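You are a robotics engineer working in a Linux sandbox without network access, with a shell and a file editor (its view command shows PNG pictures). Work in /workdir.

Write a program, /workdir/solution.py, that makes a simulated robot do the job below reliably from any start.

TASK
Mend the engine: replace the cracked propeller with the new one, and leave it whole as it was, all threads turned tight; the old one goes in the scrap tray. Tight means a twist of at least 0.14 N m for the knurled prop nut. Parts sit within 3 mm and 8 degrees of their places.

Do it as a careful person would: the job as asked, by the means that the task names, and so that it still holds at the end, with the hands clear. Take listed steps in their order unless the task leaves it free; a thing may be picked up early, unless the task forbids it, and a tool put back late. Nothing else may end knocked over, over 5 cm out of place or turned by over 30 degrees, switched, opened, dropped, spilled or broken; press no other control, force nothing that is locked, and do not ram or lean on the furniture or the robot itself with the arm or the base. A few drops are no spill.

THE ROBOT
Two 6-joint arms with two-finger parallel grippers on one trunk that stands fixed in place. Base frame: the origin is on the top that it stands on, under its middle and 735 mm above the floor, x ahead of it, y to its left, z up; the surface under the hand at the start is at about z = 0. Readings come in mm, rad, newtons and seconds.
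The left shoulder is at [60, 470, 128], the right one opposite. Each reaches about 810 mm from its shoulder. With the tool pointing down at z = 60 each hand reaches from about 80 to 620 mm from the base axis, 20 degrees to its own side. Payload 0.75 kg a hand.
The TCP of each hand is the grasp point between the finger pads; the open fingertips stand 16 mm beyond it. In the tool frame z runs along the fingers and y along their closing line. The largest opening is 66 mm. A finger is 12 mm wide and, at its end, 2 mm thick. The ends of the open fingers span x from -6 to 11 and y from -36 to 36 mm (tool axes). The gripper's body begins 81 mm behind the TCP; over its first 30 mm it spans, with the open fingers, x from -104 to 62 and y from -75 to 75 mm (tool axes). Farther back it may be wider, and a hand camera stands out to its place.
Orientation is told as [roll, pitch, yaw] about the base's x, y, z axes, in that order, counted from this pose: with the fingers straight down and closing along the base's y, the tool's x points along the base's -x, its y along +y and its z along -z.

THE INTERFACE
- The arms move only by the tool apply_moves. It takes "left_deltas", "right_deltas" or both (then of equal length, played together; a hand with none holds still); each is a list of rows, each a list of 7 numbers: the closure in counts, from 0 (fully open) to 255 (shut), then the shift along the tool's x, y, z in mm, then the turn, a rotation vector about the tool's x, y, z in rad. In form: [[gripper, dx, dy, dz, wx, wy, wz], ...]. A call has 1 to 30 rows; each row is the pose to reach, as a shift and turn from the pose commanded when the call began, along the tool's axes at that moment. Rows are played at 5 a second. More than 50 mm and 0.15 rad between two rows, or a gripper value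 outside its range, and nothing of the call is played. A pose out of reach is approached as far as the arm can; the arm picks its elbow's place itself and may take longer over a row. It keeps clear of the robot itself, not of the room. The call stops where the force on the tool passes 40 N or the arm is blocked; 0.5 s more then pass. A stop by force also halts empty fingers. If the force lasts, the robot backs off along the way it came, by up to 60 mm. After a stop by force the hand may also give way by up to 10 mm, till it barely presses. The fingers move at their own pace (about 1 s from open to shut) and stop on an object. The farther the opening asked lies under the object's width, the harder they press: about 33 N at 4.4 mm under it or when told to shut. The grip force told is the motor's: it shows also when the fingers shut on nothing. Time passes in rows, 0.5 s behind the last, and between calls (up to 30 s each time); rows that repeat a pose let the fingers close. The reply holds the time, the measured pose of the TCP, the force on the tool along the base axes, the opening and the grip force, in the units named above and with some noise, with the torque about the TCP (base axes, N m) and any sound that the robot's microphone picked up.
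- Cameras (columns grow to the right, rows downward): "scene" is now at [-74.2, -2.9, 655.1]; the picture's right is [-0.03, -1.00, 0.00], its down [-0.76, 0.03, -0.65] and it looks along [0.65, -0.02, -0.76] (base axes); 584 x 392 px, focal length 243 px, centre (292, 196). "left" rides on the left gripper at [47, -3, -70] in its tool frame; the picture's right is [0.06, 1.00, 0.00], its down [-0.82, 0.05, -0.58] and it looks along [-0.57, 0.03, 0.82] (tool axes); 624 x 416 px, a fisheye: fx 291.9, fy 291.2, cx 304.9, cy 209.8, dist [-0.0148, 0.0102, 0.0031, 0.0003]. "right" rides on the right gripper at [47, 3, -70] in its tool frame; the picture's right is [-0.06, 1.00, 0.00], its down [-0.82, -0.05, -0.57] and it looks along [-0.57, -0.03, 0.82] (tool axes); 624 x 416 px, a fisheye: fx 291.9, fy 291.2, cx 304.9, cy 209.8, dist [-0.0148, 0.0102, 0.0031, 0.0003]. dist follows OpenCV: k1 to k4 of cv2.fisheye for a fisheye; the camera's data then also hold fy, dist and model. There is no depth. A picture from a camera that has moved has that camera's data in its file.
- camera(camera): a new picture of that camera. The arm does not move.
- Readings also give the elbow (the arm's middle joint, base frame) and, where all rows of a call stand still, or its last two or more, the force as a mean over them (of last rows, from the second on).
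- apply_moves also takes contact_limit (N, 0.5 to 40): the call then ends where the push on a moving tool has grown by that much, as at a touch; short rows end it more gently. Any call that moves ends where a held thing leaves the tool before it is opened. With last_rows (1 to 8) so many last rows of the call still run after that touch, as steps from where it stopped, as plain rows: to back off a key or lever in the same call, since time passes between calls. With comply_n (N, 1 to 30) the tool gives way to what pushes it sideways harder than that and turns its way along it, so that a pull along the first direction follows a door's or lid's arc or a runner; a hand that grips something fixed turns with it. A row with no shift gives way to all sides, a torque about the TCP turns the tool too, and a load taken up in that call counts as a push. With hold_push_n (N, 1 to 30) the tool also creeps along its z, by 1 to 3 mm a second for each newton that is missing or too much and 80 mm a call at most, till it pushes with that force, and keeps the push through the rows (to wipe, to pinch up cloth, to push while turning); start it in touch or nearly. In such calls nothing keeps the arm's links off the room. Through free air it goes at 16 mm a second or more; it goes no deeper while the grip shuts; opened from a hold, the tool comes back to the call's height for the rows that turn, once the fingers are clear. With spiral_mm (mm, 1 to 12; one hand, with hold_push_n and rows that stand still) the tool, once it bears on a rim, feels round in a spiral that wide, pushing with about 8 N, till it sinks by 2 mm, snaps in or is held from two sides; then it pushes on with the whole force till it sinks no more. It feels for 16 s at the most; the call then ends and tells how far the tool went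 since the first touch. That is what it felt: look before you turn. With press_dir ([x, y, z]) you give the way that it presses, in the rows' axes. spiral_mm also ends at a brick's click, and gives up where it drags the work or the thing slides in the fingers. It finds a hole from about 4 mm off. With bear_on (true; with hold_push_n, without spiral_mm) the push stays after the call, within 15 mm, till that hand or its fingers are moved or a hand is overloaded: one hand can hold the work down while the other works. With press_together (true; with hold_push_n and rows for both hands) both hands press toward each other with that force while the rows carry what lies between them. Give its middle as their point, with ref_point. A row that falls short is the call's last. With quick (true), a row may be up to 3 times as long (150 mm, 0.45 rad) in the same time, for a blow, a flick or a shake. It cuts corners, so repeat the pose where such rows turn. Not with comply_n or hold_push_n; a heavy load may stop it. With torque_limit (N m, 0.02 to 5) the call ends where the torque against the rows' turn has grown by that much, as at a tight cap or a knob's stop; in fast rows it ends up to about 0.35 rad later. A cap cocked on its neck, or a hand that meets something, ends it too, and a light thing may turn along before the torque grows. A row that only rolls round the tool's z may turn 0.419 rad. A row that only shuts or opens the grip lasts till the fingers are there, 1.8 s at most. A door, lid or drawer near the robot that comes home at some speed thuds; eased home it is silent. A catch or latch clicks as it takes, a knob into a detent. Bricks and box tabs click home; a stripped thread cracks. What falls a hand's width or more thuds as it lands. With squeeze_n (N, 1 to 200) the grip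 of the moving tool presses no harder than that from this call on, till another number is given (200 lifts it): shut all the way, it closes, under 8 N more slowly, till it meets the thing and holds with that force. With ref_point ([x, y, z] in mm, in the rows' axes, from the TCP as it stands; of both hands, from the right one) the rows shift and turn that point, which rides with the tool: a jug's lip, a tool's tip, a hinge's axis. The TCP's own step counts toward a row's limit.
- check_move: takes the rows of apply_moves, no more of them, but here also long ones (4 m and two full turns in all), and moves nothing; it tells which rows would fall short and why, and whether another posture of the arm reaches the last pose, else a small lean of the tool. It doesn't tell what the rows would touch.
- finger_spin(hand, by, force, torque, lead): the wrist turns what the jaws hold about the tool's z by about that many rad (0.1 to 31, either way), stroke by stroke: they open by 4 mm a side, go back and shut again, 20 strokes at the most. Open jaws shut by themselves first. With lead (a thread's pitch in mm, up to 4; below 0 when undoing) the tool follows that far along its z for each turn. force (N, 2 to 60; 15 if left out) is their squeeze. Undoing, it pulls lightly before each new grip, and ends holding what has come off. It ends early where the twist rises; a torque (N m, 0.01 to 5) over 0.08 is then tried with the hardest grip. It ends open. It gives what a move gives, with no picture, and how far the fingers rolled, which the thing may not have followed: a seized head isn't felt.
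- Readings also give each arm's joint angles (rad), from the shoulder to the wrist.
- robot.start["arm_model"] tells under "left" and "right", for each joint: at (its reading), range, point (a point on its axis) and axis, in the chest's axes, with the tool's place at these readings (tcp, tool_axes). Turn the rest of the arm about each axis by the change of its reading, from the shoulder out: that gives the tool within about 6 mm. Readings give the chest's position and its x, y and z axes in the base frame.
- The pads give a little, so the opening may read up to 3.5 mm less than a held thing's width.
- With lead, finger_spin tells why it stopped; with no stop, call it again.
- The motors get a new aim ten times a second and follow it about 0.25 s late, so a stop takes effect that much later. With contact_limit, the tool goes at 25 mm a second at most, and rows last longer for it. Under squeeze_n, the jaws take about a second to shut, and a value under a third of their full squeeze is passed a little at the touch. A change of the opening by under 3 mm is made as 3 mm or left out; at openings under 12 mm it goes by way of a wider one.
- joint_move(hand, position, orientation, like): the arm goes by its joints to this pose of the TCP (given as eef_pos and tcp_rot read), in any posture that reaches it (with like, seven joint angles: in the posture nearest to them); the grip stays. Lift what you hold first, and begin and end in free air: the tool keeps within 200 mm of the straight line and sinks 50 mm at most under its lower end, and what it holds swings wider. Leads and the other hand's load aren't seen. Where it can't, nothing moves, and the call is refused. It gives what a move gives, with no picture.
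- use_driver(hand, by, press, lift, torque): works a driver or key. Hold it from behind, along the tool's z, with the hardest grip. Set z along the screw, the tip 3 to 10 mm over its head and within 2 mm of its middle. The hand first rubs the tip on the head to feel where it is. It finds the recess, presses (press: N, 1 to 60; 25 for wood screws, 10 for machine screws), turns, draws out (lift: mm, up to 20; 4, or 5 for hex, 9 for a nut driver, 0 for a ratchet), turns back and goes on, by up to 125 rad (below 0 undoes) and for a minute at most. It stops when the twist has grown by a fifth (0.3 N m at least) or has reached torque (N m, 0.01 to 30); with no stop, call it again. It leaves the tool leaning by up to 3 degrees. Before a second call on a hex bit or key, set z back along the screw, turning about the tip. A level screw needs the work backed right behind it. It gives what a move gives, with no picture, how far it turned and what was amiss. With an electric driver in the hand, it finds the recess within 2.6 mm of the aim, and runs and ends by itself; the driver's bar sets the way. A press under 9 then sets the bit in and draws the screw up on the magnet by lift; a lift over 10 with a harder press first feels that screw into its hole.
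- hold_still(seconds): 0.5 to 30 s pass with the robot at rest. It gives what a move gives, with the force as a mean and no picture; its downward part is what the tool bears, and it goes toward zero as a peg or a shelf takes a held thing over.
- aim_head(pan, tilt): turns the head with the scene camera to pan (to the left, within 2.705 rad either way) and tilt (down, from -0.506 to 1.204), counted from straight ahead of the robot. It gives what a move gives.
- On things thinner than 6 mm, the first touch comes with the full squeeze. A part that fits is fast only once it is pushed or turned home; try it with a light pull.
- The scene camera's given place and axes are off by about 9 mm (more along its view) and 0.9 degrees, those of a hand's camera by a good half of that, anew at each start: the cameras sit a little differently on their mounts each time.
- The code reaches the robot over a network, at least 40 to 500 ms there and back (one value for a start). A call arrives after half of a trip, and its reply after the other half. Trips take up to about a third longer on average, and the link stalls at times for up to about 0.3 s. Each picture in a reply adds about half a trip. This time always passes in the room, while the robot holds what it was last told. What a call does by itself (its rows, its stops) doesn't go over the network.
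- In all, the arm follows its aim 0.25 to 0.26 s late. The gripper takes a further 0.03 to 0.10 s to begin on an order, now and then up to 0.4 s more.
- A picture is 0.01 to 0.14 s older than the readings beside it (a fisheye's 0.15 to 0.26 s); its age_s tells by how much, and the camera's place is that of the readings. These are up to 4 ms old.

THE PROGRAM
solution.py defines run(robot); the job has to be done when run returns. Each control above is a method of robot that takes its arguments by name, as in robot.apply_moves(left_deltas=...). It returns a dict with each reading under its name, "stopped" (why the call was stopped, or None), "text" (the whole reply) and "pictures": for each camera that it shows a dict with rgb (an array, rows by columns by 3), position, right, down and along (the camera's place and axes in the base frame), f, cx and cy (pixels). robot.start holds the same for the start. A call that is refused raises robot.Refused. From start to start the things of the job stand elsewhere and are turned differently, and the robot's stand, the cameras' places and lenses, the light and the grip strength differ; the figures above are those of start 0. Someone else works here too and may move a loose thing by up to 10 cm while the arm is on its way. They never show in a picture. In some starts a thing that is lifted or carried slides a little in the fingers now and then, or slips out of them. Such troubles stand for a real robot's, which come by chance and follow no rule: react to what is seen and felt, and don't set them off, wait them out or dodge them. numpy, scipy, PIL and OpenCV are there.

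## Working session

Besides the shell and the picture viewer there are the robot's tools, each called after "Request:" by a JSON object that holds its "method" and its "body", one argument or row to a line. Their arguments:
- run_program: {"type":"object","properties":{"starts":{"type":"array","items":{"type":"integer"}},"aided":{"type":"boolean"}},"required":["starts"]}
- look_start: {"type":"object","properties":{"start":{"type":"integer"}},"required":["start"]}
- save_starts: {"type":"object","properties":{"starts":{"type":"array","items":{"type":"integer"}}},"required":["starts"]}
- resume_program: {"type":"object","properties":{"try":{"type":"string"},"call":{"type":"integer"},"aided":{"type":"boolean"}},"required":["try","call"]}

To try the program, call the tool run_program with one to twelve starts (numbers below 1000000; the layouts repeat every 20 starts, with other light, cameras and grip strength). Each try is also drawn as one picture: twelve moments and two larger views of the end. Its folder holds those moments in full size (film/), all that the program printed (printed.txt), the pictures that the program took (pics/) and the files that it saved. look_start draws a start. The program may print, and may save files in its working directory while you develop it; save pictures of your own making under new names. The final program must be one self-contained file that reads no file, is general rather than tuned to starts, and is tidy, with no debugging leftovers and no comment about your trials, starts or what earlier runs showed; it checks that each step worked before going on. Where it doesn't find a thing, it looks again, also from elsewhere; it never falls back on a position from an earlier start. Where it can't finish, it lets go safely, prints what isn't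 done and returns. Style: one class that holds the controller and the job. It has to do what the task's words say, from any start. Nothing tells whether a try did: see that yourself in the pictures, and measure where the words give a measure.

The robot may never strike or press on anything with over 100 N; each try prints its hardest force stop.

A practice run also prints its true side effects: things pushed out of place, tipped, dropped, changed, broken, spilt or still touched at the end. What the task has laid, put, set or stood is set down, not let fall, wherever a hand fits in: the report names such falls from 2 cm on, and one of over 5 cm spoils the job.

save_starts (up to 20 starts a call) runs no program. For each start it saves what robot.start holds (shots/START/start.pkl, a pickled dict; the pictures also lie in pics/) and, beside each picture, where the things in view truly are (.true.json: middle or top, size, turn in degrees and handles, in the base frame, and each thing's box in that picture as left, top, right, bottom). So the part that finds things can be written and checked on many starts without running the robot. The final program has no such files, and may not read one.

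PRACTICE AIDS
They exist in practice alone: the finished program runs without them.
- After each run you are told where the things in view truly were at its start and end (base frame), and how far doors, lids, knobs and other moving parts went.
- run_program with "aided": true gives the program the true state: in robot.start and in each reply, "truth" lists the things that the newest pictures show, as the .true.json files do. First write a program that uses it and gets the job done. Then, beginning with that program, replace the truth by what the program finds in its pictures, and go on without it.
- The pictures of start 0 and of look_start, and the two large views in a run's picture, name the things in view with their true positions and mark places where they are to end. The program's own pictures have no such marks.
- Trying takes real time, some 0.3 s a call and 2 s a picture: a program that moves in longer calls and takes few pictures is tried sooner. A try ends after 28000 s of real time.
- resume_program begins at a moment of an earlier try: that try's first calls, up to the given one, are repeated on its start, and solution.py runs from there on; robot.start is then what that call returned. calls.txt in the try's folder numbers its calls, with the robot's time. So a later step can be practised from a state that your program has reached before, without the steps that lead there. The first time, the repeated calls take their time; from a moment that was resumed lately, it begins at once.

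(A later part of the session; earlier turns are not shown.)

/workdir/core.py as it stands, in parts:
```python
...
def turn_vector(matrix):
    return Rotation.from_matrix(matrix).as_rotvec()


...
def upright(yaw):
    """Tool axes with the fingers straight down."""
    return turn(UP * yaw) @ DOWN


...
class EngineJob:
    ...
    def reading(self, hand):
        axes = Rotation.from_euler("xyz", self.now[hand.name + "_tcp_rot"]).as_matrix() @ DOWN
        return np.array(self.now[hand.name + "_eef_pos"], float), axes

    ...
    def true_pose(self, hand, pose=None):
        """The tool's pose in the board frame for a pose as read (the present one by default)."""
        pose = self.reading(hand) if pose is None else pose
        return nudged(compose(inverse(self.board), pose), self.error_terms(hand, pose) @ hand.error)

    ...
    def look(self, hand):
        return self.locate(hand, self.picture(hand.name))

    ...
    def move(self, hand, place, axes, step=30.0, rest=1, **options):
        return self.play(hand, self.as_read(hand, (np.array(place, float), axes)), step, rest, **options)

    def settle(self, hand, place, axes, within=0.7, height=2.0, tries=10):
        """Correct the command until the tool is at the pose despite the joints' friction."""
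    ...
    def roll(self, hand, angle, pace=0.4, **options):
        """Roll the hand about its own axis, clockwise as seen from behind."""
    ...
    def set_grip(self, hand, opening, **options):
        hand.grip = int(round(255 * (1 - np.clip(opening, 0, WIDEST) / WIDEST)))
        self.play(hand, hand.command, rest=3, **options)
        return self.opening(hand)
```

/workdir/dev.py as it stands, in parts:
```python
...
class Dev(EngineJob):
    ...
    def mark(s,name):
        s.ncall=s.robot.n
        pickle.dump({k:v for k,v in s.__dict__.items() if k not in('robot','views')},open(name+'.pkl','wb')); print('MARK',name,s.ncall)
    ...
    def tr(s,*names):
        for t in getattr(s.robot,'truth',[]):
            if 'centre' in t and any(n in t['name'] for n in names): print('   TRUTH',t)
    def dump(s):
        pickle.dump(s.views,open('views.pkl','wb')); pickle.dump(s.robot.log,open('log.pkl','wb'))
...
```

Request:
{"method": "resume_program", "body": {
  "try": "012_start0",
  "call": 275,
  "aided": true
}}

```text
start 0: the program ran to its end; ended at 472 s after 88 calls; force stops 0; side effects: en nut is still touched; picture: runs/016_start0/film.png
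truly, at the start (base frame, mm): engine stand middle [327.0, -10.0, 77.0], turned -89.0 degrees; new propeller middle [442.0, -229.0, 26.0], turned -89.0 degrees; spinner cone middle [329.0, -10.0, 140.0], turned -89.0 degrees; cracked propeller middle [329.0, -10.0, 115.0], turned -89.0 degrees; scrap tray top [457.0, 196.0, 16.0], turned -89.0 degrees; scrap tray middle [457.0, 196.0, 23.0], turned -89.0 degrees; teal project board middle [369.0, -10.0, 14.0], turned -89.0 degrees; engine leaflet middle [646.0, -109.0, 133.0], turned -90.0 degrees
truly, at the end (base frame, mm): engine stand middle [326.0, -9.0, 77.0], turned -88.0 degrees; new propeller middle [328.0, -9.0, 115.0], turned -90.0 degrees; prop washer middle [357.0, -122.0, 15.0], turned -105.0 degrees; knurled prop nut middle [328.0, -9.0, 140.0], turned 158.0 degrees; spinner cone middle [303.0, -287.0, 46.0], turned -90.0 degrees; cracked propeller middle [453.0, 192.0, 22.0], turned -90.0 degrees; scrap tray top [451.0, 196.0, 16.0], turned -91.0 degrees; teal project board middle [369.0, -10.0, 14.0], turned -89.0 degrees; scrap tray middle [451.0, 196.0, 23.0], turned -91.0 degrees; engine leaflet middle [646.0, -109.0, 133.0], turned -90.0 degrees
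26.0, -9.0, 77.0], 'size': [150.0, 114.0, 130.0], 'yaw': -88.0, 'tilt': 0, 'foot_top_z': [12.0, 142.0]}
   TRUTH {'name': 'new propeller', 'centre': [329.0, -8.0, 115.0], 'size': [228.0, 25.0, 12.0], 'yaw': -90.0, 'tilt': 0, 'foot_top_z': [109.0, 121.0]}
   TRUTH {'name': 'prop washer', 'centre': [357.0, -122.0, 15.0], 'size': [29.0, 29.0, 5.0], 'yaw': -105.0, 'tilt': 0, 'foot_top_z': [12.0, 17.0]}
 view10 #335 right sup 47 surprise [ 0.06  0.04 -0.07] [-0.06 -0.04 -0.04] tool [   4.69 -230.52   66.7 ] [-0.55 -0.26 89.77]
    sink [ 0.69  1.58 66.7 ] Fz 3.0
    sink [-0.39  0.76 62.42] Fz 3.6
    sink [ 0.64  0.29 57.63] Fz 3.4
    sink [ 0.88  0.23 52.44] Fz 2.1
    sink [-0.11 -0.22 48.74] Fz 3.5
    sink [-0.26 -0.38 43.86] Fz 3.0
    sink [ 0.27 -0.51 41.07] Fz 3.0
    sink [ 1.02 -0.08 35.99] Fz 3.1
    sink [ 0.45 -0.34 33.38] Fz 2.3
    sink [ 0.7  -0.29 28.31] Fz 3.6
True
 view11 #345 right sup 33 surprise [0.04 0.11 0.16] [-0.03 -0.02  0.06] tool [   4.74 -232.28   28.47] [-0.64 -0.37 89.56]
 view12 #347 right sup 25 surprise [-0.11  0.01 -0.14] [ 0.05  0.03 -0.04] tool [   1.88 -231.8    28.26] [-0.39  0.24 89.88]
   TRUTH {'name': 'knurled prop nut', 'centre': [374.0, -242.0, 19.0], 'size': [24.0, 24.0, 13.0], 'yaw': 157.0, 'tilt': 0, 'foot_top_z': [12.0, 25.0]}
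 view13 #352 right sup 60 surprise [0.16 0.26 0.21] [ 0.03  0.03 -0.06] tool [   2.79 -231.37  176.5 ] [-0.06  1.57 90.04]
   TRUTH {'name': 'knurled prop nut', 'centre': [375.0, -242.0, 167.0], 'size': [24.0, 24.0, 13.0], 'yaw': 157.0, 'tilt': 1, 'foot_top_z': [160.0, 174.0]}
 view14 #354 right sup 49 surprise [ 0.12 -0.51 -0.01] [ 0.03 -0.05  0.11] tool [-41.3    2.41 176.66] [-0.67  0.72 90.45]
MARK l 354
    sink [ -0.3    1.31 176.66] Fz 1.6
    sink [ -0.06   1.2  166.07] Fz 1.8
    sink [ -0.19   0.8  158.89] Fz 3.5
    sink [ -0.44   0.1  158.06] Fz 1.5
    sink [ -0.35   0.1  157.94] Fz 3.6
    sink [ -0.27   0.3  156.91] Fz 2.1
    sink [  0.02   0.39 151.62] Fz 2.6
    sink [ -0.2    0.19 150.21] Fz 5.5
    sink [ -0.32   0.09 150.19] Fz 7.1
False
 view15 #363 right sup 43 surprise [-0.12 -0.1   0.01] [-0.07 -0.03  0.01] tool [-41.44   1.09 150.2 ] [-0.69  0.41 90.13]
   TRUTH {'name': 'engine stand', 'centre': [326.0, -9.0, 77.0], 'size': [150.0, 114.0, 130.0], 'yaw': -88.0, 'tilt': 0, 'foot_top_z': [12.0, 142.0]}
   TRUTH {'name': 'knurled prop nut', 'centre': [328.0, -9.0, 140.0], 'size': [24.0, 24.0, 13.0], 'yaw': 158.0, 'tilt': 0, 'foot_top_z': [134.0, 147.0]}
MARK m 363
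```

```bash
cd /workdir; cat > pl.sh <<'E'
#!/bin/bash
# compact print of a run's log
d=$(ls -d /workdir/runs/$(printf %03d $1)_*); sed "s/'size[^]]*\], //; s/TRUTH {'name': /T /; s/surprise.*tool/tool/" $d/printed.txt | cut -c1-${2:-130}
E
chmod +x pl.sh; ./pl.sh 16
```

```text
    sink [ -0.81  -0.17 172.28] Fz -3.7
    sink [ -0.19   0.72 172.66] Fz 4.0
    sink [ -0.85   0.03 165.69] Fz 3.5
    sink [ -0.36   0.32 162.97] Fz 3.4
    sink [ -0.16   0.92 160.17] Fz 3.2
    sink [  0.02   0.62 157.67] Fz 3.7
    sink [ -0.43  -0.38 152.66] Fz 2.5
    sink [ -0.35  -0.28 149.66] Fz 3.1
    sink [  0.34  -0.49 148.06] Fz 3.1
    sink [  0.33  -0.5  143.96] Fz 2.1
    sink [  0.63   0.   142.06] Fz 1.8
    sink [  0.1   -0.9  137.78] Fz 3.4
    sink [  0.3   -0.5  134.38] Fz 1.1
    sink [  0.08  -0.91 131.38] Fz 2.5
    sink [  0.49  -0.41 131.65] Fz -0.5
    sink [  0.6    0.18 130.04] Fz 3.1
    sink [  0.49  -0.02 125.95] Fz 0.1
    sink [  0.49  -0.03 125.91] Fz 4.4
    sink [  0.49  -0.03 125.9 ] Fz 7.2
False
 view0 #294 right sup 44 tool [-40.47   4.12 125.75] [ 0.01 -0.37 89.65]
   T 'engine stand', 'centre': [326.0, -9.0, 77.0], 'yaw': -88.0, 'tilt': 0, 'foot_top_z': [12.0, 142.0]}
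   T 'new propeller', 'centre': [329.0, -8.0, 115.0], 'yaw': -90.0, 'tilt': 0, 'foot_top_z': [108.0, 122.0]}
 view1 #298 right sup 52 tool [-42.35   3.09 168.74] [ 0.2  -0.85 89.71]
   T 'engine stand', 'centre': [326.0, -9.0, 77.0], 'yaw': -88.0, 'tilt': 0, 'foot_top_z': [12.0, 142.0]}
   T 'new propeller', 'centre': [329.0, -8.0, 115.0], 'yaw': -90.0, 'tilt': 0, 'foot_top_z': [109.0, 121.0]}
 view2 #300 right sup 59 tool [-40.64 -36.33 165.84] [-0.84  2.01 89.79]
MARK j 300
 view3 #304 right sup 57 tool [   3.95 -289.56   60.41] [-0.34 -0.75 89.73]
    sink [ 1.04 -0.46 60.4 ] Fz 2.5
    sink [-0.03 -0.12 53.75] Fz 1.3
    sink [ 0.38  0.44 50.27] Fz 1.9
    sink [ 0.52  0.76 47.56] Fz 3.2
    sink [ 0.76  1.2  43.87] Fz 2.8
    sink [ 0.58  0.85 39.69] Fz 3.3
    sink [-0.11  0.2  35.8 ] Fz 3.2
    sink [ 0.05  0.22 31.6 ] Fz 2.7
    sink [ 0.27  0.16 27.91] Fz 8.9
False
 view4 #313 right sup 41 tool [   3.34 -288.94   28.39] [-0.27 -0.35 89.72]
 view5 #315 right sup 33 tool [   1.18 -287.68   28.34] [-0.34 -0.23 90.1 ]
   T 'prop washer', 'centre': [374.0, -301.0, 15.0], 'yaw': -88.0, 'tilt': 0, 'foot_top_z': [12.0, 17.0]}
 view6 #320 right sup 68 tool [   0.43 -290.15  179.27] [ 0.37  1.01 90.11]
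   T 'prop washer', 'centre': [373.0, -304.0, 165.0], 'yaw': -88.0, 'tilt': 1, 'foot_top_z': [163.0, 168.0]}
 view7 #322 right sup 51 tool [-39.69   6.6  176.63] [-0.63  0.89 90.19]
MARK k 322
    sink [  1.32   2.5  176.68] Fz -5.1
    sink [  1.34   2.   162.08] Fz 3.7
    sink [  0.34   0.11 159.05] Fz 4.3
    sink [ -0.12  -0.69 158.71] Fz 5.5
    sink [ -0.23  -0.69 158.69] Fz 6.2
    sink [ -0.26  -0.79 158.74] Fz 7.4
False
 view8 #328 right sup 48 tool [-41.3    3.43 158.46] [-0.91  1.19 90.1 ]
   T 'engine stand', 'centre': [326.0, -9.0, 77.0], 'yaw': -88.0, 'tilt': 0, 'foot_top_z': [12.0, 142.0]}
   T 'prop washer', 'centre': [328.0, -11.0, 145.0], 'yaw': -88.0, 'tilt': 1, 'foot_top_z': [142.0, 147.0]}
 view9 #331 right sup 58 tool [-41.62   2.21 167.67] [-0.96  0.97 89.64]
   T 'engine stand', 'centre': [326.0, -9.0, 77.0], 'yaw': -88.0, 'tilt': 0, 'foot_top_z': [12.0, 142.0]}
   T 'new propeller', 'centre': [329.0, -8.0, 115.0], 'yaw': -90.0, 'tilt': 0, 'foot_top_z': [109.0, 121.0]}
   T 'prop washer', 'centre': [357.0, -122.0, 15.0], 'yaw': -105.0, 'tilt': 0, 'foot_top_z': [12.0, 17.0]}
 view10 #335 right sup 47 tool [   4.69 -230.52   66.7 ] [-0.55 -0.26 89.77]
    sink [ 0.69  1.58 66.7 ] Fz 3.0
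    sink [-0.39  0.76 62.42] Fz 3.6
    sink [ 0.64  0.29 57.63] Fz 3.4
    sink [ 0.88  0.23 52.44] Fz 2.1
    sink [-0.11 -0.22 48.74] Fz 3.5
    sink [-0.26 -0.38 43.86] Fz 3.0
    sink [ 0.27 -0.51 41.07] Fz 3.0
    sink [ 1.02 -0.08 35.99] Fz 3.1
    sink [ 0.45 -0.34 33.38] Fz 2.3
    sink [ 0.7  -0.29 28.31] Fz 3.6
True
 view11 #345 right sup 33 tool [   4.74 -232.28   28.47] [-0.64 -0.37 89.56]
 view12 #347 right sup 25 tool [   1.88 -231.8    28.26] [-0.39  0.24 89.88]
   T 'knurled prop nut', 'centre': [374.0, -242.0, 19.0], 'yaw': 157.0, 'tilt': 0, 'foot_top_z': [12.0, 25.0]}
 view13 #352 right sup 60 tool [   2.79 -231.37  176.5 ] [-0.06  1.57 90.04]
   T 'knurled prop nut', 'centre': [375.0, -242.0, 167.0], 'yaw': 157.0, 'tilt': 1, 'foot_top_z': [160.0, 174.0]}
 view14 #354 right sup 49 tool [-41.3    2.41 176.66] [-0.67  0.72 90.45]
MARK l 354
    sink [ -0.3    1.31 176.66] Fz 1.6
    sink [ -0.06   1.2  166.07] Fz 1.8
    sink [ -0.19   0.8  158.89] Fz 3.5
    sink [ -0.44   0.1  158.06] Fz 1.5
    sink [ -0.35   0.1  157.94] Fz 3.6
    sink [ -0.27   0.3  156.91] Fz 2.1
    sink [  0.02   0.39 151.62] Fz 2.6
    sink [ -0.2    0.19 150.21] Fz 5.5
    sink [ -0.32   0.09 150.19] Fz 7.1
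False
 view15 #363 right sup 43 tool [-41.44   1.09 150.2 ] [-0.69  0.41 90.13]
   T 'engine stand', 'centre': [326.0, -9.0, 77.0], 'yaw': -88.0, 'tilt': 0, 'foot_top_z': [12.0, 142.0]}
   T 'knurled prop nut', 'centre': [328.0, -9.0, 140.0], 'yaw': 158.0, 'tilt': 0, 'foot_top_z': [134.0, 147.0]}
MARK m 363
```

```bash
cd /workdir; python - <<'E'
s=open('solution.py').read()
open('dev.py','a').write('\n'+s[s.index('def sink'):s.index('def run')])
E
cat > solution.py <<'E'
import sys; sys.path.insert(0,'/workdir')
from dev import *
def run(robot):
    j=Dev(robot,'016_start0/k'); L,R=j.hands['left'],j.hands['right']
    Y=upright(np.pi/2)
    try:
        S=np.array([-41,1.1,0]); g=np.array([4.6,0,0])
        j.robot.verbose=False
        sink(j,R,S,Y,g,130); j.look(R); j.tr('washer','stand')
        if j.true_pose(R)[0][2]>145: return
        j.set_grip(R,38); rise(j,R,165); j.look(R); j.tr('washer','new','stand')
        N=np.array([4,-232.1,0]); j.move(R,S+[0,-40,180],Y);j.look(R); j.move(R,N+[0,0,170],Y); j.move(R,N+[0,0,65],Y); j.look(R)
        print(sink(j,R,N,Y,0*g,32,step=4)); j.look(R)
        j.set_grip(R,0); j.look(R); j.tr('nut'); rise(j,R,60); j.move(R,N+[0,0,190],Y); j.look(R); j.tr('nut')
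        j.move(R,S+[0,0,185],Y); j.look(R); j.mark('l')
        print(sink(j,R,S,Y,0*g,140)); j.look(R); j.tr('nut','stand'); j.mark('m')
        if j.true_pose(R)[0][2]>154: return
        j.robot.verbose=True
        j.roll(R,np.pi); j.look(R); j.tr('nut')
        for i in range(7):
            j.set_grip(R,32); j.roll(R,-np.pi); j.look(R); j.tr('nut','new','stand'); j.mark('n%d'%i); j.roll(R,-np.pi/2)
            j.settle(R,S+[0,0,150-i],upright(np.pi),within=1,height=3,tries=4)
            j.set_grip(R,0); j.roll(R,1.5*np.pi)
    finally: j.dump()
E
```

```text
(no output)
```

Request:
{"method": "resume_program", "body": {
  "try": "016_start0",
  "call": 322,
  "aided": true
}}

```text
start 0: the program ran to its end; ended at 574 s after 106 calls; force stops 0; side effects: en nut is still touched; picture: runs/017_start0/film.png
truly, at the start (base frame, mm): engine stand middle [327.0, -10.0, 77.0], turned -89.0 degrees; new propeller middle [442.0, -229.0, 26.0], turned -89.0 degrees; spinner cone middle [329.0, -10.0, 140.0], turned -89.0 degrees; cracked propeller middle [329.0, -10.0, 115.0], turned -89.0 degrees; scrap tray top [457.0, 196.0, 16.0], turned -89.0 degrees; scrap tray middle [457.0, 196.0, 23.0], turned -89.0 degrees; teal project board middle [369.0, -10.0, 14.0], turned -89.0 degrees; engine leaflet middle [646.0, -109.0, 133.0], turned -90.0 degrees
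truly, at the end (base frame, mm): engine stand middle [326.0, -9.0, 77.0], turned -88.0 degrees; new propeller middle [329.0, -9.0, 115.0], turned -90.0 degrees; prop washer middle [328.0, -9.0, 124.0], turned -88.0 degrees; knurled prop nut middle [328.0, -9.0, 133.0], turned -110.0 degrees; spinner cone middle [303.0, -287.0, 46.0], turned -90.0 degrees; cracked propeller middle [453.0, 192.0, 22.0], turned -90.0 degrees; scrap tray top [451.0, 196.0, 16.0], turned -91.0 degrees; teal project board middle [369.0, -10.0, 14.0], turned -89.0 degrees; scrap tray middle [451.0, 196.0, 23.0], turned -91.0 degrees; engine leaflet middle [646.0, -109.0, 133.0], turned -90.0 degrees
21.3 g33.1   
  #414 apply r [327.4, -2.3, 143.3] [0.045, -0.019, -1.541] F[0.4, 0.2, -3.6] Tz0.06 op21.3 g32.9   
  #415 apply r [327.7, -2.6, 143.4] [0.047, -0.019, -1.548] F[4.0, 7.5, 0.2] Tz-0.01 op32.2 g0.0   
  #416 apply r [327.2, -3.8, 140.2] [-0.044, 0.022, 1.58] F[5.0, 9.2, 2.0] Tz-0.02 op32.2 g0.0   
 view15 #417 right sup 54 surprise [-0.15  0.15 -0.2 ] [-0.05 -0.01  0.02] tool [-42.08   0.08 140.71] [-0.49  0.92 89.56]
   TRUTH {'name': 'engine stand', 'centre': [326.0, -10.0, 77.0], 'size': [150.0, 114.0, 130.0], 'yaw': -89.0, 'tilt': 0, 'foot_top_z': [12.0, 142.0]}
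   TRUTH {'name': 'new propeller', 'centre': [328.0, -9.0, 115.0], 'size': [228.0, 25.0, 12.0], 'yaw': -90.0, 'tilt': 0, 'foot_top_z': [109.0, 121.0]}
   TRUTH {'name': 'knurled prop nut', 'centre': [328.0, -10.0, 135.0], 'size': [24.0, 24.0, 13.0], 'yaw': 69.0, 'tilt': 0, 'foot_top_z': [129.0, 142.0]}
MARK n5 417
  #418 apply r [327.2, -3.3, 141.8] [0.021, 0.045, -3.131] F[2.3, 2.9, -0.6] Tz0.02 op32.2 g0.1   
  #419 apply r [327.5, -3.1, 142.9] [0.019, 0.047, -3.129] F[-2.3, -4.9, -3.0] Tz-0.03 op32.2 g0.1   
  #420 apply r [327.5, -4.0, 144.6] [0.021, 0.044, -3.129] F[-6.3, -11.3, -3.9] Tz-0.04 op21.3 g33.0   
  #421 apply r [327.7, -3.8, 144.1] [0.044, -0.023, -1.547] F[-2.4, -5.9, -0.4] Tz0.05 op21.3 g32.5   
  #422 apply r [328.2, -3.2, 144.1] [0.047, -0.019, -1.557] F[0.2, 0.6, -0.1] Tz0.0 op32.2 g0.1   
  #423 apply r [328.4, -2.6, 145.8] [-0.05, 0.016, 1.578] F[3.1, 4.4, 1.0] Tz0.05 op32.2 g0.1   
 view16 #424 right sup 51 surprise [ 0.05 -0.13  0.03] [ 0.06 -0.03 -0.04] tool [-40.78   1.14 146.3 ] [-0.48  0.31 89.44]
   TRUTH {'name': 'engine stand', 'centre': [326.0, -10.0, 77.0], 'size': [150.0, 114.0, 130.0], 'yaw': -89.0, 'tilt': 0, 'foot_top_z': [12.0, 142.0]}
   TRUTH {'name': 'new propeller', 'centre': [328.0, -9.0, 115.0], 'size': [228.0, 25.0, 12.0], 'yaw': -90.0, 'tilt': 0, 'foot_top_z': [109.0, 121.0]}
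   TRUTH {'name': 'knurled prop nut', 'centre': [328.0, -10.0, 134.0], 'size': [24.0, 24.0, 13.0], 'yaw': 159.0, 'tilt': 0, 'foot_top_z': [128.0, 141.0]}
MARK n6 424
  #425 apply r [328.0, -2.7, 148.0] [0.014, 0.047, -3.135] F[-4.3, -9.1, -4.2] Tz-0.03 op32.2 g0.1   
  #426 apply r [327.8, -1.9, 145.2] [0.012, 0.047, -3.128] F[4.7, 8.5, 3.1] Tz-0.03 op32.2 g0.0   
  #427 apply r [328.6, -3.3, 145.2] [0.019, 0.049, -3.127] F[0.5, 0.4, 0.7] Tz0.01 op21.3 g33.2   
  #428 apply r [327.7, -2.8, 144.3] [0.047, -0.014, -1.543] F[0.5, -0.8, -0.2] Tz0.03 op21.3 g33.4
```

```bash
cd /workdir; ./pl.sh 17 | grep -v "sink"
```

```text
 view0 #337 right sup 47 tool [-41.2    5.7  137.38] [-0.67  0.3  89.87]
   T 'engine stand', 'centre': [326.0, -9.0, 77.0], 'yaw': -88.0, 'tilt': 0, 'foot_top_z': [12.0, 142.0]}
   T 'prop washer', 'centre': [328.0, -8.0, 124.0], 'yaw': -88.0, 'tilt': 0, 'foot_top_z': [121.0, 126.0]}
 view1 #341 right sup 55 tool [-41.71   4.83 167.92] [-0.7   0.51 89.72]
   T 'engine stand', 'centre': [326.0, -9.0, 77.0], 'yaw': -88.0, 'tilt': 0, 'foot_top_z': [12.0, 142.0]}
   T 'new propeller', 'centre': [329.0, -8.0, 115.0], 'yaw': -90.0, 'tilt': 0, 'foot_top_z': [109.0, 121.0]}
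   T 'prop washer', 'centre': [328.0, -8.0, 124.0], 'yaw': -88.0, 'tilt': 0, 'foot_top_z': [121.0, 126.0]}
 view2 #343 right sup 63 tool [-41.01 -38.01 164.17] [-0.91  1.55 89.94]
 view3 #346 right sup 43 tool [   4.65 -231.18   62.06] [-0.44 -0.21 89.83]
True
 view4 #356 right sup 34 tool [   3.55 -232.86   28.36] [-0.61 -0.08 89.72]
 view5 #358 right sup 24 tool [   2.79 -232.11   28.29] [-0.46 -0.08 89.87]
   T 'knurled prop nut', 'centre': [375.0, -242.0, 19.0], 'yaw': 159.0, 'tilt': 0, 'foot_top_z': [12.0, 25.0]}
 view6 #362 right sup 58 tool [   2.6  -232.7   172.52] [ 0.12  1.45 89.87]
   T 'knurled prop nut', 'centre': [374.0, -243.0, 163.0], 'yaw': 159.0, 'tilt': 1, 'foot_top_z': [156.0, 170.0]}
 view7 #364 right sup 50 tool [-42.5   -0.94 178.26] [-0.69  0.6  90.2 ]
MARK l 364
False
 view8 #373 right sup 44 tool [-41.11   1.36 150.26] [-0.91  1.19 89.98]
   T 'engine stand', 'centre': [326.0, -9.0, 77.0], 'yaw': -88.0, 'tilt': 0, 'foot_top_z': [12.0, 142.0]}
   T 'knurled prop nut', 'centre': [328.0, -9.0, 140.0], 'yaw': 158.0, 'tilt': 0, 'foot_top_z': [134.0, 147.0]}
MARK m 373
  #374 apply r [327.8, -2.4, 149.1] [0.045, -0.026, -1.55] F[7.8, 12.8, 7.1] Tz0.05 op21.3 g32.8   
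 view9 #375 right sup 36 tool [-40.56   2.07 149.73] [ -1.16  -0.93 -89.45]
   T 'knurled prop nut', 'centre': [328.0, -9.0, 140.0], 'yaw': -22.0, 'tilt': 0, 'foot_top_z': [133.0, 146.0]}
  #376 apply r [328.3, -2.8, 146.5] [0.047, -0.028, -1.56] F[6.1, 11.3, 1.9] Tz0.04 op32.2 g0.0   
  #377 apply r [328.5, -3.2, 149.8] [-0.049, 0.028, 1.576] F[-1.3, -1.0, -1.4] Tz-0.01 op32.2 g0.0   
 view10 #378 right sup 54 tool [-40.47   0.73 150.29] [-0.97  0.99 89.5 ]
   T 'engine stand', 'centre': [326.0, -9.0, 77.0], 'yaw': -88.0, 'tilt': 0, 'foot_top_z': [12.0, 142.0]}
   T 'new propeller', 'centre': [329.0, -8.0, 115.0], 'yaw': -90.0, 'tilt': 0, 'foot_top_z': [109.0, 121.0]}
   T 'knurled prop nut', 'centre': [328.0, -9.0, 140.0], 'yaw': -22.0, 'tilt': 0, 'foot_top_z': [133.0, 146.0]}
MARK n0 378
  #379 apply r [328.5, -2.6, 150.7] [0.023, 0.049, -3.136] F[-0.3, -1.8, -1.2] Tz-0.01 op32.2 g0.0   
  #380 apply r [328.5, -2.6, 151.2] [0.024, 0.049, -3.134] F[1.6, 2.5, 0.1] Tz-0.02 op21.3 g33.3   
  #381 apply r [328.0, -2.1, 150.3] [0.047, -0.019, -1.552] F[8.0, 14.9, 7.1] Tz0.01 op21.3 g33.0   
  #382 apply r [327.6, -2.5, 149.9] [0.047, -0.021, -1.557] F[0.5, 2.1, 0.2] Tz0.03 op32.2 g0.0   
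  #383 apply r [327.9, -3.6, 151.0] [-0.047, 0.024, 1.576] F[-4.6, -9.0, -4.0] Tz0.03 op32.2 g0.0   
 view11 #384 right sup 51 tool [-41.25   0.25 151.54] [-0.74  0.93 89.46]
   T 'engine stand', 'centre': [326.0, -9.0, 77.0], 'yaw': -88.0, 'tilt': 0, 'foot_top_z': [12.0, 142.0]}
   T 'new propeller', 'centre': [329.0, -8.0, 115.0], 'yaw': -90.0, 'tilt': 0, 'foot_top_z': [109.0, 121.0]}
   T 'knurled prop nut', 'centre': [328.0, -9.0, 139.0], 'yaw': 68.0, 'tilt': 0, 'foot_top_z': [132.0, 145.0]}
MARK n1 384
  #385 apply r [328.6, -3.9, 151.6] [0.026, 0.049, -3.135] F[-1.5, -3.0, -0.7] Tz-0.03 op32.2 g0.1   
  #386 apply r [328.2, -2.3, 145.2] [0.021, 0.045, -3.126] F[3.8, 5.9, 0.9] Tz-0.06 op32.2 g0.0   
  #387 apply r [327.9, -2.5, 146.5] [0.023, 0.045, -3.126] F[-2.7, -5.3, -3.7] Tz0.02 op32.2 g0.1   
  #388 apply r [328.2, -2.4, 146.0] [0.019, 0.047, -3.128] F[6.5, 11.9, 4.3] Tz-0.03 op21.3 g32.8   
  #389 apply r [328.0, -2.5, 145.8] [0.045, -0.021, -1.545] F[-5.9, -10.1, -6.6] Tz0.02 op21.3 g33.0   
  #390 apply r [328.3, -2.7, 149.5] [0.047, -0.019, -1.552] F[-0.1, 0.7, -1.2] Tz0.04 op32.2 g0.1   
  #391 apply r [328.2, -2.6, 147.7] [-0.047, 0.018, 1.581] F[2.7, 6.9, 0.9] Tz-0.01 op32.2 g0.1   
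 view12 #392 right sup 53 tool [-40.99   1.22 148.42] [-0.44  0.59 89.67]
   T 'engine stand', 'centre': [326.0, -9.0, 77.0], 'yaw': -88.0, 'tilt': 0, 'foot_top_z': [12.0, 142.0]}
   T 'new propeller', 'centre': [329.0, -8.0, 115.0], 'yaw': -90.0, 'tilt': 0, 'foot_top_z': [109.0, 121.0]}
   T 'knurled prop nut', 'centre': [328.0, -9.0, 138.0], 'yaw': 159.0, 'tilt': 0, 'foot_top_z': [131.0, 144.0]}
MARK n2 392
  #393 apply r [329.0, -3.7, 146.3] [0.023, 0.047, -3.135] F[-3.2, -4.9, -4.4] Tz0.03 op32.2 g0.0   
  #394 apply r [329.1, -3.7, 146.8] [0.023, 0.047, -3.133] F[-2.0, -4.2, -3.8] Tz-0.02 op32.2 g0.1   
  #395 apply r [328.3, -2.2, 150.1] [0.017, 0.049, -3.131] F[-5.4, -9.6, -3.6] Tz-0.01 op32.2 g0.0   
  #396 apply r [328.2, -2.3, 150.1] [0.017, 0.047, -3.126] F[-0.3, -2.2, -0.1] Tz-0.02 op21.3 g33.2   
  #397 apply r [328.1, -2.7, 149.1] [0.045, -0.017, -1.546] F[5.6, 9.4, 7.4] Tz0.02 op21.3 g33.3   
  #398 apply r [328.5, -2.4, 149.2] [0.049, -0.014, -1.557] F[1.9, 2.1, 0.9] Tz0.03 op32.2 g0.0   
  #399 apply r [328.1, -1.7, 152.5] [-0.049, 0.01, 1.574] F[3.3, 6.4, 3.5] Tz0.0 op32.2 g0.1   
 view13 #400 right sup 53 tool [-41.08   2.17 153.14] [-0.19  0.21 89.3 ]
   T 'engine stand', 'centre': [326.0, -9.0, 77.0], 'yaw': -88.0, 'tilt': 0, 'foot_top_z': [12.0, 142.0]}
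   T 'new propeller', 'centre': [329.0, -8.0, 115.0], 'yaw': -90.0, 'tilt': 0, 'foot_top_z': [109.0, 121.0]}
   T 'knurled prop nut', 'centre': [328.0, -9.0, 137.0], 'yaw': -111.0, 'tilt': 0, 'foot_top_z': [130.0, 143.0]}
MARK n3 400
  #401 apply r [327.1, -2.4, 148.5] [0.018, 0.047, -3.131] F[-0.2, -0.4, -1.8] Tz-0.01 op32.2 g0.1   
  #402 apply r [327.1, -2.4, 148.6] [0.017, 0.047, -3.128] F[-1.0, -1.6, -1.9] Tz-0.01 op32.2 g0.0   
  #403 apply r [327.1, -2.4, 148.7] [0.017, 0.047, -3.128] F[-1.3, -1.4, -1.8] Tz-0.01 op32.2 g0.0   
  #404 apply r [328.0, -2.7, 148.6] [0.017, 0.047, -3.128] F[1.1, 3.4, 0.1] Tz0.0 op32.2 g0.0   
  #405 apply r [327.9, -2.7, 148.0] [0.017, 0.047, -3.126] F[4.3, 10.0, 2.4] Tz0.0 op21.3 g32.8   
  #406 apply r [328.1, -2.7, 147.3] [0.042, -0.021, -1.543] F[5.6, 11.1, 7.0] Tz0.01 op21.3 g33.4   
  #407 apply r [328.5, -2.9, 147.5] [0.044, -0.021, -1.548] F[1.0, 0.4, -2.5] Tz0.07 op32.2 g0.1   
  #408 apply r [329.1, -2.4, 146.9] [-0.047, 0.017, 1.578] F[1.6, 3.3, 0.0] Tz-0.01 op32.2 g0.0   
 view14 #409 right sup 50 tool [-39.97   1.32 147.6 ] [-0.37  0.53 89.49]
   T 'engine stand', 'centre': [326.0, -9.0, 77.0], 'yaw': -88.0, 'tilt': 0, 'foot_top_z': [12.0, 142.0]}
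   T 'new propeller', 'centre': [329.0, -8.0, 115.0], 'yaw': -90.0, 'tilt': 0, 'foot_top_z': [109.0, 121.0]}
   T 'knurled prop nut', 'centre': [328.0, -9.0, 136.0], 'yaw': -21.0, 'tilt': 0, 'foot_top_z': [129.0, 142.0]}
MARK n4 409
  #410 apply r [329.8, -2.4, 150.3] [0.016, 0.05, -3.131] F[-4.6, -8.1, -3.5] Tz0.01 op32.2 g0.1   
  #411 apply r [329.4, -2.1, 146.9] [0.016, 0.049, -3.129] F[4.5, 7.9, 3.2] Tz-0.02 op32.2 g0.0   
  #412 apply r [329.1, -2.7, 144.3] [0.019, 0.047, -3.127] F[6.0, 10.7, 3.2] Tz-0.03 op32.2 g0.1   
  #413 apply r [329.5, -2.6, 143.9] [0.019, 0.049, -3.127] F[5.8, 9.2, 2.7] Tz-0.01 op21.3 g33.1   
  #414 apply r [327.4, -2.3, 143.3] [0.045, -0.019, -1.541] F[0.4, 0.2, -3.6] Tz0.06 op21.3 g32.9   
  #415 apply r [327.7, -2.6, 143.4] [0.047, -0.019, -1.548] F[4.0, 7.5, 0.2] Tz-0.01 op32.2 g0.0   
  #416 apply r [327.2, -3.8, 140.2] [-0.044, 0.022, 1.58] F[5.0, 9.2, 2.0] Tz-0.02 op32.2 g0.0   
 view15 #417 right sup 54 tool [-42.08   0.08 140.71] [-0.49  0.92 89.56]
   T 'engine stand', 'centre': [326.0, -10.0, 77.0], 'yaw': -89.0, 'tilt': 0, 'foot_top_z': [12.0, 142.0]}
   T 'new propeller', 'centre': [328.0, -9.0, 115.0], 'yaw': -90.0, 'tilt': 0, 'foot_top_z': [109.0, 121.0]}
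   T 'knurled prop nut', 'centre': [328.0, -10.0, 135.0], 'yaw': 69.0, 'tilt': 0, 'foot_top_z': [129.0, 142.0]}
MARK n5 417
  #418 apply r [327.2, -3.3, 141.8] [0.021, 0.045, -3.131] F[2.3, 2.9, -0.6] Tz0.02 op32.2 g0.1   
  #419 apply r [327.5, -3.1, 142.9] [0.019, 0.047, -3.129] F[-2.3, -4.9, -3.0] Tz-0.03 op32.2 g0.1   
  #420 apply r [327.5, -4.0, 144.6] [0.021, 0.044, -3.129] F[-6.3, -11.3, -3.9] Tz-0.04 op21.3 g33.0   
  #421 apply r [327.7, -3.8, 144.1] [0.044, -0.023, -1.547] F[-2.4, -5.9, -0.4] Tz0.05 op21.3 g32.5   
  #422 apply r [328.2, -3.2, 144.1] [0.047, -0.019, -1.557] F[0.2, 0.6, -0.1] Tz0.0 op32.2 g0.1   
  #423 apply r [328.4, -2.6, 145.8] [-0.05, 0.016, 1.578] F[3.1, 4.4, 1.0] Tz0.05 op32.2 g0.1   
 view16 #424 right sup 51 tool [-40.78   1.14 146.3 ] [-0.48  0.31 89.44]
   T 'engine stand', 'centre': [326.0, -10.0, 77.0], 'yaw': -89.0, 'tilt': 0, 'foot_top_z': [12.0, 142.0]}
   T 'new propeller', 'centre': [328.0, -9.0, 115.0], 'yaw': -90.0, 'tilt': 0, 'foot_top_z': [109.0, 121.0]}
   T 'knurled prop nut', 'centre': [328.0, -10.0, 134.0], 'yaw': 159.0, 'tilt': 0, 'foot_top_z': [128.0, 141.0]}
MARK n6 424
  #425 apply r [328.0, -2.7, 148.0] [0.014, 0.047, -3.135] F[-4.3, -9.1, -4.2] Tz-0.03 op32.2 g0.1   
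  #426 apply r [327.8, -1.9, 145.2] [0.012, 0.047, -3.128] F[4.7, 8.5, 3.1] Tz-0.03 op32.2 g0.0   
  #427 apply r [328.6, -3.3, 145.2] [0.019, 0.049, -3.127] F[0.5, 0.4, 0.7] Tz0.01 op21.3 g33.2   
  #428 apply r [327.7, -2.8, 144.3] [0.047, -0.014, -1.543] F[0.5, -0.8, -0.2] Tz0.03 op21.3 g33.4   
```

```bash
cd /workdir
cat > solution.py <<'E'
import sys; sys.path.insert(0,'/workdir')
from dev import *
def run(robot):
    j=Dev(robot,'017_start0/n6'); L,R=j.hands['left'],j.hands['right']
    Y=upright(np.pi/2)
    try:
        S=np.array([-41,0.6,0])
        j.roll(R,-np.pi/2); j.set_grip(R,0); j.roll(R,1.5*np.pi); j.set_grip(R,32); j.roll(R,-1.5*np.pi-0.5)
        j.settle(R,S+[0,0,145],upright(np.pi+0.5),within=1,height=3,tries=4)
        j.set_grip(R,0); j.mark('o')
        j.roll(R,2.5)
        for i in range(40):
            j.roll(R,0.06)
            print('    lag',turn_vector(j.reading(R)[1].T@R.command[1]))
            if abs(j.now['right_ft_torque'][2])>0.2: j.look(R); j.tr('nut','new','stand','washer')
            if abs(j.now['right_ft_torque'][2])>0.3: break
        j.set_grip(R,34); j.look(R); j.tr('nut','new','stand','washer'); j.mark('p')
    finally: j.dump()
E
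```

```text
(no output)
```

Request:
{"method": "resume_program", "body": {
  "try": "017_start0",
  "call": 424,
  "aided": true
}}

```text
start 0: the program ran to its end; ended at 590 s after 15 calls; force stops 0; side effects: none; picture: runs/018_start0/film.png
truly, at the start (base frame, mm): engine stand middle [327.0, -10.0, 77.0], turned -89.0 degrees; new propeller middle [442.0, -229.0, 26.0], turned -89.0 degrees; spinner cone middle [329.0, -10.0, 140.0], turned -89.0 degrees; cracked propeller middle [329.0, -10.0, 115.0], turned -89.0 degrees; scrap tray top [457.0, 196.0, 16.0], turned -89.0 degrees; scrap tray middle [457.0, 196.0, 23.0], turned -89.0 degrees; teal project board middle [369.0, -10.0, 14.0], turned -89.0 degrees; engine leaflet middle [646.0, -109.0, 133.0], turned -90.0 degrees
truly, at the end (base frame, mm): engine stand middle [324.0, -10.0, 77.0], turned -103.0 degrees; new propeller middle [327.0, -10.0, 115.0], turned -105.0 degrees; prop washer middle [326.0, -11.0, 124.0], turned -149.0 degrees; knurled prop nut middle [326.0, -10.0, 133.0], turned 142.0 degrees; spinner cone middle [303.0, -287.0, 46.0], turned -90.0 degrees; cracked propeller middle [453.0, 192.0, 22.0], turned -90.0 degrees; scrap tray top [451.0, 196.0, 16.0], turned -91.0 degrees; teal project board middle [369.0, -10.0, 14.0], turned -89.0 degrees; scrap tray middle [451.0, 196.0, 23.0], turned -91.0 degrees; engine leaflet middle [646.0, -109.0, 133.0], turned -90.0 degrees
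8 apply r [328.5, -2.7, 146.1] [0.049, -0.016, -1.553] F[3.9, 6.1, 2.0] Tz0.03 op32.2 g0.1   
  #429 apply r [328.6, -2.1, 151.2] [0.033, 0.04, -2.632] F[-1.7, -2.8, 0.7] Tz0.01 op32.2 g0.0   
  #430 apply r [328.6, -1.9, 145.1] [0.033, 0.038, -2.63] F[3.3, 5.8, 3.0] Tz-0.02 op32.2 g0.1   
  #431 apply r [328.3, -2.8, 141.3] [0.037, 0.033, -2.63] F[4.1, 8.9, 3.7] Tz-0.01 op32.2 g0.1   
  #432 apply r [328.1, -3.0, 141.4] [0.039, 0.031, -2.63] F[-0.6, -0.5, -1.6] Tz0.01 op32.2 g0.0   
  #433 apply r [327.5, -3.6, 141.6] [0.04, 0.028, -2.629] F[-1.6, -3.6, -3.8] Tz0.0 op32.2 g0.0   
  #434 apply r [327.3, -3.3, 141.9] [0.039, 0.029, -2.625] F[2.7, 4.5, 0.7] Tz-0.04 op22.9 g32.6   
MARK o 434
  #435 apply r [325.9, -3.7, 141.8] [-0.05, 0.007, 1.206] F[-1.4, -2.2, 0.4] Tz0.38 op21.6 g32.9   
  #436 apply r [325.8, -4.0, 141.8] [-0.051, 0.005, 1.164] F[6.0, 11.0, 5.5] Tz0.52 op21.8 g33.1   
    lag [-0.01 -0.03  0.07]
 view0 #437 right sup 36 surprise [-0.08  0.32  0.11] [-0.02 -0.02  0.04] tool [-43.5    0.07 142.45] [-0.83  0.77 65.72]
   TRUTH {'name': 'engine stand', 'centre': [324.0, -10.0, 77.0], 'size': [150.0, 114.0, 130.0], 'yaw': -103.0, 'tilt': 0, 'foot_top_z': [12.0, 142.0]}
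   TRUTH {'name': 'new propeller', 'centre': [327.0, -10.0, 115.0], 'size': [228.0, 25.0, 12.0], 'yaw': -105.0, 'tilt': 0, 'foot_top_z': [109.0, 121.0]}
   TRUTH {'name': 'prop washer', 'centre': [326.0, -11.0, 124.0], 'size': [29.0, 29.0, 5.0], 'yaw': -149.0, 'tilt': 0, 'foot_top_z': [121.0, 126.0]}
   TRUTH {'name': 'knurled prop nut', 'centre': [326.0, -10.0, 133.0], 'size': [24.0, 24.0, 13.0], 'yaw': 141.0, 'tilt': 0, 'foot_top_z': [126.0, 139.0]}
  #438 apply r [326.9, -3.9, 143.5] [-0.051, -0.002, 1.105] F[-2.4, -5.1, -3.1] Tz0.03 op33.8 g0.0   
 view1 #439 right sup 42 surprise [ 0.19  0.01 -0.02] [-0.01 -0.03 -0.06] tool [-42.21   0.18 144.11] [-0.73  0.51 62.28]
   TRUTH {'name': 'engine stand', 'centre': [324.0, -10.0, 77.0], 'size': [150.0, 114.0, 130.0], 'yaw': -103.0, 'tilt': 0, 'foot_top_z': [12.0, 142.0]}
   TRUTH {'name': 'new propeller', 'centre': [327.0, -10.0, 115.0], 'size': [228.0, 25.0, 12.0], 'yaw': -105.0, 'tilt': 0, 'foot_top_z': [109.0, 121.0]}
   TRUTH {'name': 'prop washer', 'centre': [326.0, -11.0, 124.0], 'size': [29.0, 29.0, 5.0], 'yaw': -149.0, 'tilt': 0, 'foot_top_z': [121.0, 126.0]}
   TRUTH {'name': 'knurled prop nut', 'centre': [326.0, -10.0, 133.0], 'size': [24.0, 24.0, 13.0], 'yaw': 142.0, 'tilt': 0, 'foot_top_z': [126.0, 139.0]}
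MARK p 439
```

```bash
cd /workdir; ./pl.sh 18 | head -70
```

```text
  #425 apply r [327.8, -2.6, 147.2] [0.014, 0.047, -3.133] F[-4.9, -8.1, -3.4] Tz0.0 op32.2 g0.0   
  #426 apply r [328.2, -3.3, 147.3] [0.016, 0.046, -3.129] F[-4.2, -7.9, 0.3] Tz-0.03 op21.3 g32.7   
  #427 apply r [327.9, -3.1, 146.3] [0.045, -0.018, -1.545] F[5.6, 11.0, 6.5] Tz0.04 op21.3 g32.5   
  #428 apply r [328.5, -2.7, 146.1] [0.049, -0.016, -1.553] F[3.9, 6.1, 2.0] Tz0.03 op32.2 g0.1   
  #429 apply r [328.6, -2.1, 151.2] [0.033, 0.04, -2.632] F[-1.7, -2.8, 0.7] Tz0.01 op32.2 g0.0   
  #430 apply r [328.6, -1.9, 145.1] [0.033, 0.038, -2.63] F[3.3, 5.8, 3.0] Tz-0.02 op32.2 g0.1   
  #431 apply r [328.3, -2.8, 141.3] [0.037, 0.033, -2.63] F[4.1, 8.9, 3.7] Tz-0.01 op32.2 g0.1   
  #432 apply r [328.1, -3.0, 141.4] [0.039, 0.031, -2.63] F[-0.6, -0.5, -1.6] Tz0.01 op32.2 g0.0   
  #433 apply r [327.5, -3.6, 141.6] [0.04, 0.028, -2.629] F[-1.6, -3.6, -3.8] Tz0.0 op32.2 g0.0   
  #434 apply r [327.3, -3.3, 141.9] [0.039, 0.029, -2.625] F[2.7, 4.5, 0.7] Tz-0.04 op22.9 g32.6   
MARK o 434
  #435 apply r [325.9, -3.7, 141.8] [-0.05, 0.007, 1.206] F[-1.4, -2.2, 0.4] Tz0.38 op21.6 g32.9   
  #436 apply r [325.8, -4.0, 141.8] [-0.051, 0.005, 1.164] F[6.0, 11.0, 5.5] Tz0.52 op21.8 g33.1   
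    lag [-0.01 -0.03  0.07]
 view0 #437 right sup 36 tool [-43.5    0.07 142.45] [-0.83  0.77 65.72]
   T 'engine stand', 'centre': [324.0, -10.0, 77.0], 'yaw': -103.0, 'tilt': 0, 'foot_top_z': [12.0, 142.0]}
   T 'new propeller', 'centre': [327.0, -10.0, 115.0], 'yaw': -105.0, 'tilt': 0, 'foot_top_z': [109.0, 121.0]}
   T 'prop washer', 'centre': [326.0, -11.0, 124.0], 'yaw': -149.0, 'tilt': 0, 'foot_top_z': [121.0, 126.0]}
   T 'knurled prop nut', 'centre': [326.0, -10.0, 133.0], 'yaw': 141.0, 'tilt': 0, 'foot_top_z': [126.0, 139.0]}
  #438 apply r [326.9, -3.9, 143.5] [-0.051, -0.002, 1.105] F[-2.4, -5.1, -3.1] Tz0.03 op33.8 g0.0   
 view1 #439 right sup 42 tool [-42.21   0.18 144.11] [-0.73  0.51 62.28]
   T 'engine stand', 'centre': [324.0, -10.0, 77.0], 'yaw': -103.0, 'tilt': 0, 'foot_top_z': [12.0, 142.0]}
   T 'new propeller', 'centre': [327.0, -10.0, 115.0], 'yaw': -105.0, 'tilt': 0, 'foot_top_z': [109.0, 121.0]}
   T 'prop washer', 'centre': [326.0, -11.0, 124.0], 'yaw': -149.0, 'tilt': 0, 'foot_top_z': [121.0, 126.0]}
   T 'knurled prop nut', 'centre': [326.0, -10.0, 133.0], 'yaw': 142.0, 'tilt': 0, 'foot_top_z': [126.0, 139.0]}
MARK p 439
```

```bash
cd /workdir
cat > solution.py <<'E'
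import sys; sys.path.insert(0,'/workdir')
from dev import *
def run(robot):
    j=Dev(robot,'018_start0/o'); L,R=j.hands['left'],j.hands['right']
    Y=upright(np.pi/2)
    try:
        S=np.array([-41,0.6,0])
        j.set_grip(R,32); j.settle(R,S+[0,0,147.5],upright(np.pi+0.5),within=1,height=2,tries=8); j.set_grip(R,0); j.mark('o')
        j.roll(R,0.6)
        for i in range(60):
            j.roll(R,0.05)
            print('    lag',turn_vector(j.reading(R)[1].T@R.command[1])[2].round(3))
            if abs(j.now['right_ft_torque'][2])>0.2: j.look(R); j.tr('nut','new','stand','washer')
            if abs(j.now['right_ft_torque'][2])>0.27: break
        j.set_grip(R,34); j.look(R); j.tr('nut','new','stand','washer'); j.mark('p')
    finally: j.dump()
E
```

```text
(no output)
```

Request:
{"method": "resume_program", "body": {
  "try": "018_start0",
  "call": 434,
  "aided": true
}}

```text
start 0: the program ran to its end; ended at 612 s after 30 calls; force stops 0; side effects: none; picture: runs/019_start0/film.png
truly, at the start (base frame, mm): engine stand middle [327.0, -10.0, 77.0], turned -89.0 degrees; new propeller middle [442.0, -229.0, 26.0], turned -89.0 degrees; spinner cone middle [329.0, -10.0, 140.0], turned -89.0 degrees; cracked propeller middle [329.0, -10.0, 115.0], turned -89.0 degrees; scrap tray top [457.0, 196.0, 16.0], turned -89.0 degrees; scrap tray middle [457.0, 196.0, 23.0], turned -89.0 degrees; teal project board middle [369.0, -10.0, 14.0], turned -89.0 degrees; engine leaflet middle [646.0, -109.0, 133.0], turned -90.0 degrees
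truly, at the end (base frame, mm): engine stand middle [326.0, -11.0, 77.0], turned -89.0 degrees; new propeller middle [328.0, -10.0, 115.0], turned -91.0 degrees; prop washer middle [328.0, -11.0, 124.0], turned -86.0 degrees; knurled prop nut middle [328.0, -11.0, 133.0], turned 159.0 degrees; spinner cone middle [303.0, -287.0, 46.0], turned -90.0 degrees; cracked propeller middle [453.0, 192.0, 22.0], turned -90.0 degrees; scrap tray top [451.0, 196.0, 16.0], turned -91.0 degrees; teal project board middle [369.0, -10.0, 14.0], turned -89.0 degrees; scrap tray middle [451.0, 196.0, 23.0], turned -91.0 degrees; engine leaflet middle [646.0, -109.0, 133.0], turned -90.0 degrees
, -4.1, 144.7] [-0.028, 0.04, 2.14] F[1.7, 3.1, -0.6] Tz0.23 op22.9 g33.0   
    lag 0.034
 view2 #460 right sup 41 surprise [0.11 0.01 0.  ] [-0.01 -0.02 -0.06] tool [-41.86  -0.01 145.48] [ -0.25   0.94 121.62]
   TRUTH {'name': 'engine stand', 'centre': [326.0, -11.0, 77.0], 'size': [150.0, 114.0, 130.0], 'yaw': -89.0, 'tilt': 0, 'foot_top_z': [12.0, 142.0]}
   TRUTH {'name': 'new propeller', 'centre': [328.0, -10.0, 115.0], 'size': [228.0, 25.0, 12.0], 'yaw': -91.0, 'tilt': 0, 'foot_top_z': [109.0, 121.0]}
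   TRUTH {'name': 'prop washer', 'centre': [328.0, -11.0, 124.0], 'size': [29.0, 29.0, 5.0], 'yaw': -86.0, 'tilt': 0, 'foot_top_z': [121.0, 126.0]}
   TRUTH {'name': 'knurled prop nut', 'centre': [328.0, -11.0, 133.0], 'size': [24.0, 24.0, 13.0], 'yaw': 162.0, 'tilt': 0, 'foot_top_z': [126.0, 139.0]}
  #461 apply r [327.0, -4.1, 144.7] [-0.032, 0.039, 2.089] F[4.8, 7.6, 1.3] Tz0.31 op22.9 g33.4   
    lag 0.033
 view3 #462 right sup 42 surprise [-0.11  0.04 -0.  ] [-0.04  0.06  0.05] tool [-41.98   0.02 145.46] [ -0.33   0.9  118.75]
   TRUTH {'name': 'engine stand', 'centre': [326.0, -11.0, 77.0], 'size': [150.0, 114.0, 130.0], 'yaw': -89.0, 'tilt': 0, 'foot_top_z': [12.0, 142.0]}
   TRUTH {'name': 'new propeller', 'centre': [328.0, -10.0, 115.0], 'size': [228.0, 25.0, 12.0], 'yaw': -91.0, 'tilt': 0, 'foot_top_z': [109.0, 121.0]}
   TRUTH {'name': 'prop washer', 'centre': [328.0, -11.0, 124.0], 'size': [29.0, 29.0, 5.0], 'yaw': -86.0, 'tilt': 0, 'foot_top_z': [121.0, 126.0]}
   TRUTH {'name': 'knurled prop nut', 'centre': [328.0, -11.0, 133.0], 'size': [24.0, 24.0, 13.0], 'yaw': 159.0, 'tilt': 0, 'foot_top_z': [126.0, 139.0]}
  #463 apply r [327.3, -4.7, 145.3] [-0.032, 0.042, 2.065] F[-3.1, -4.9, -3.1] Tz0.06 op33.8 g0.2   
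 view4 #464 right sup 45 surprise [0.07 0.01 0.03] [ 0.05  0.01 -0.01] tool [-41.61  -0.57 146.07] [ -0.49   1.03 117.37]
   TRUTH {'name': 'engine stand', 'centre': [326.0, -11.0, 77.0], 'size': [150.0, 114.0, 130.0], 'yaw': -89.0, 'tilt': 0, 'foot_top_z': [12.0, 142.0]}
   TRUTH {'name': 'new propeller', 'centre': [328.0, -10.0, 115.0], 'size': [228.0, 25.0, 12.0], 'yaw': -91.0, 'tilt': 0, 'foot_top_z': [109.0, 121.0]}
   TRUTH {'name': 'prop washer', 'centre': [328.0, -11.0, 124.0], 'size': [29.0, 29.0, 5.0], 'yaw': -86.0, 'tilt': 0, 'foot_top_z': [121.0, 126.0]}
   TRUTH {'name': 'knurled prop nut', 'centre': [328.0, -11.0, 133.0], 'size': [24.0, 24.0, 13.0], 'yaw': 159.0, 'tilt': 0, 'foot_top_z': [126.0, 139.0]}
MARK p 464
```

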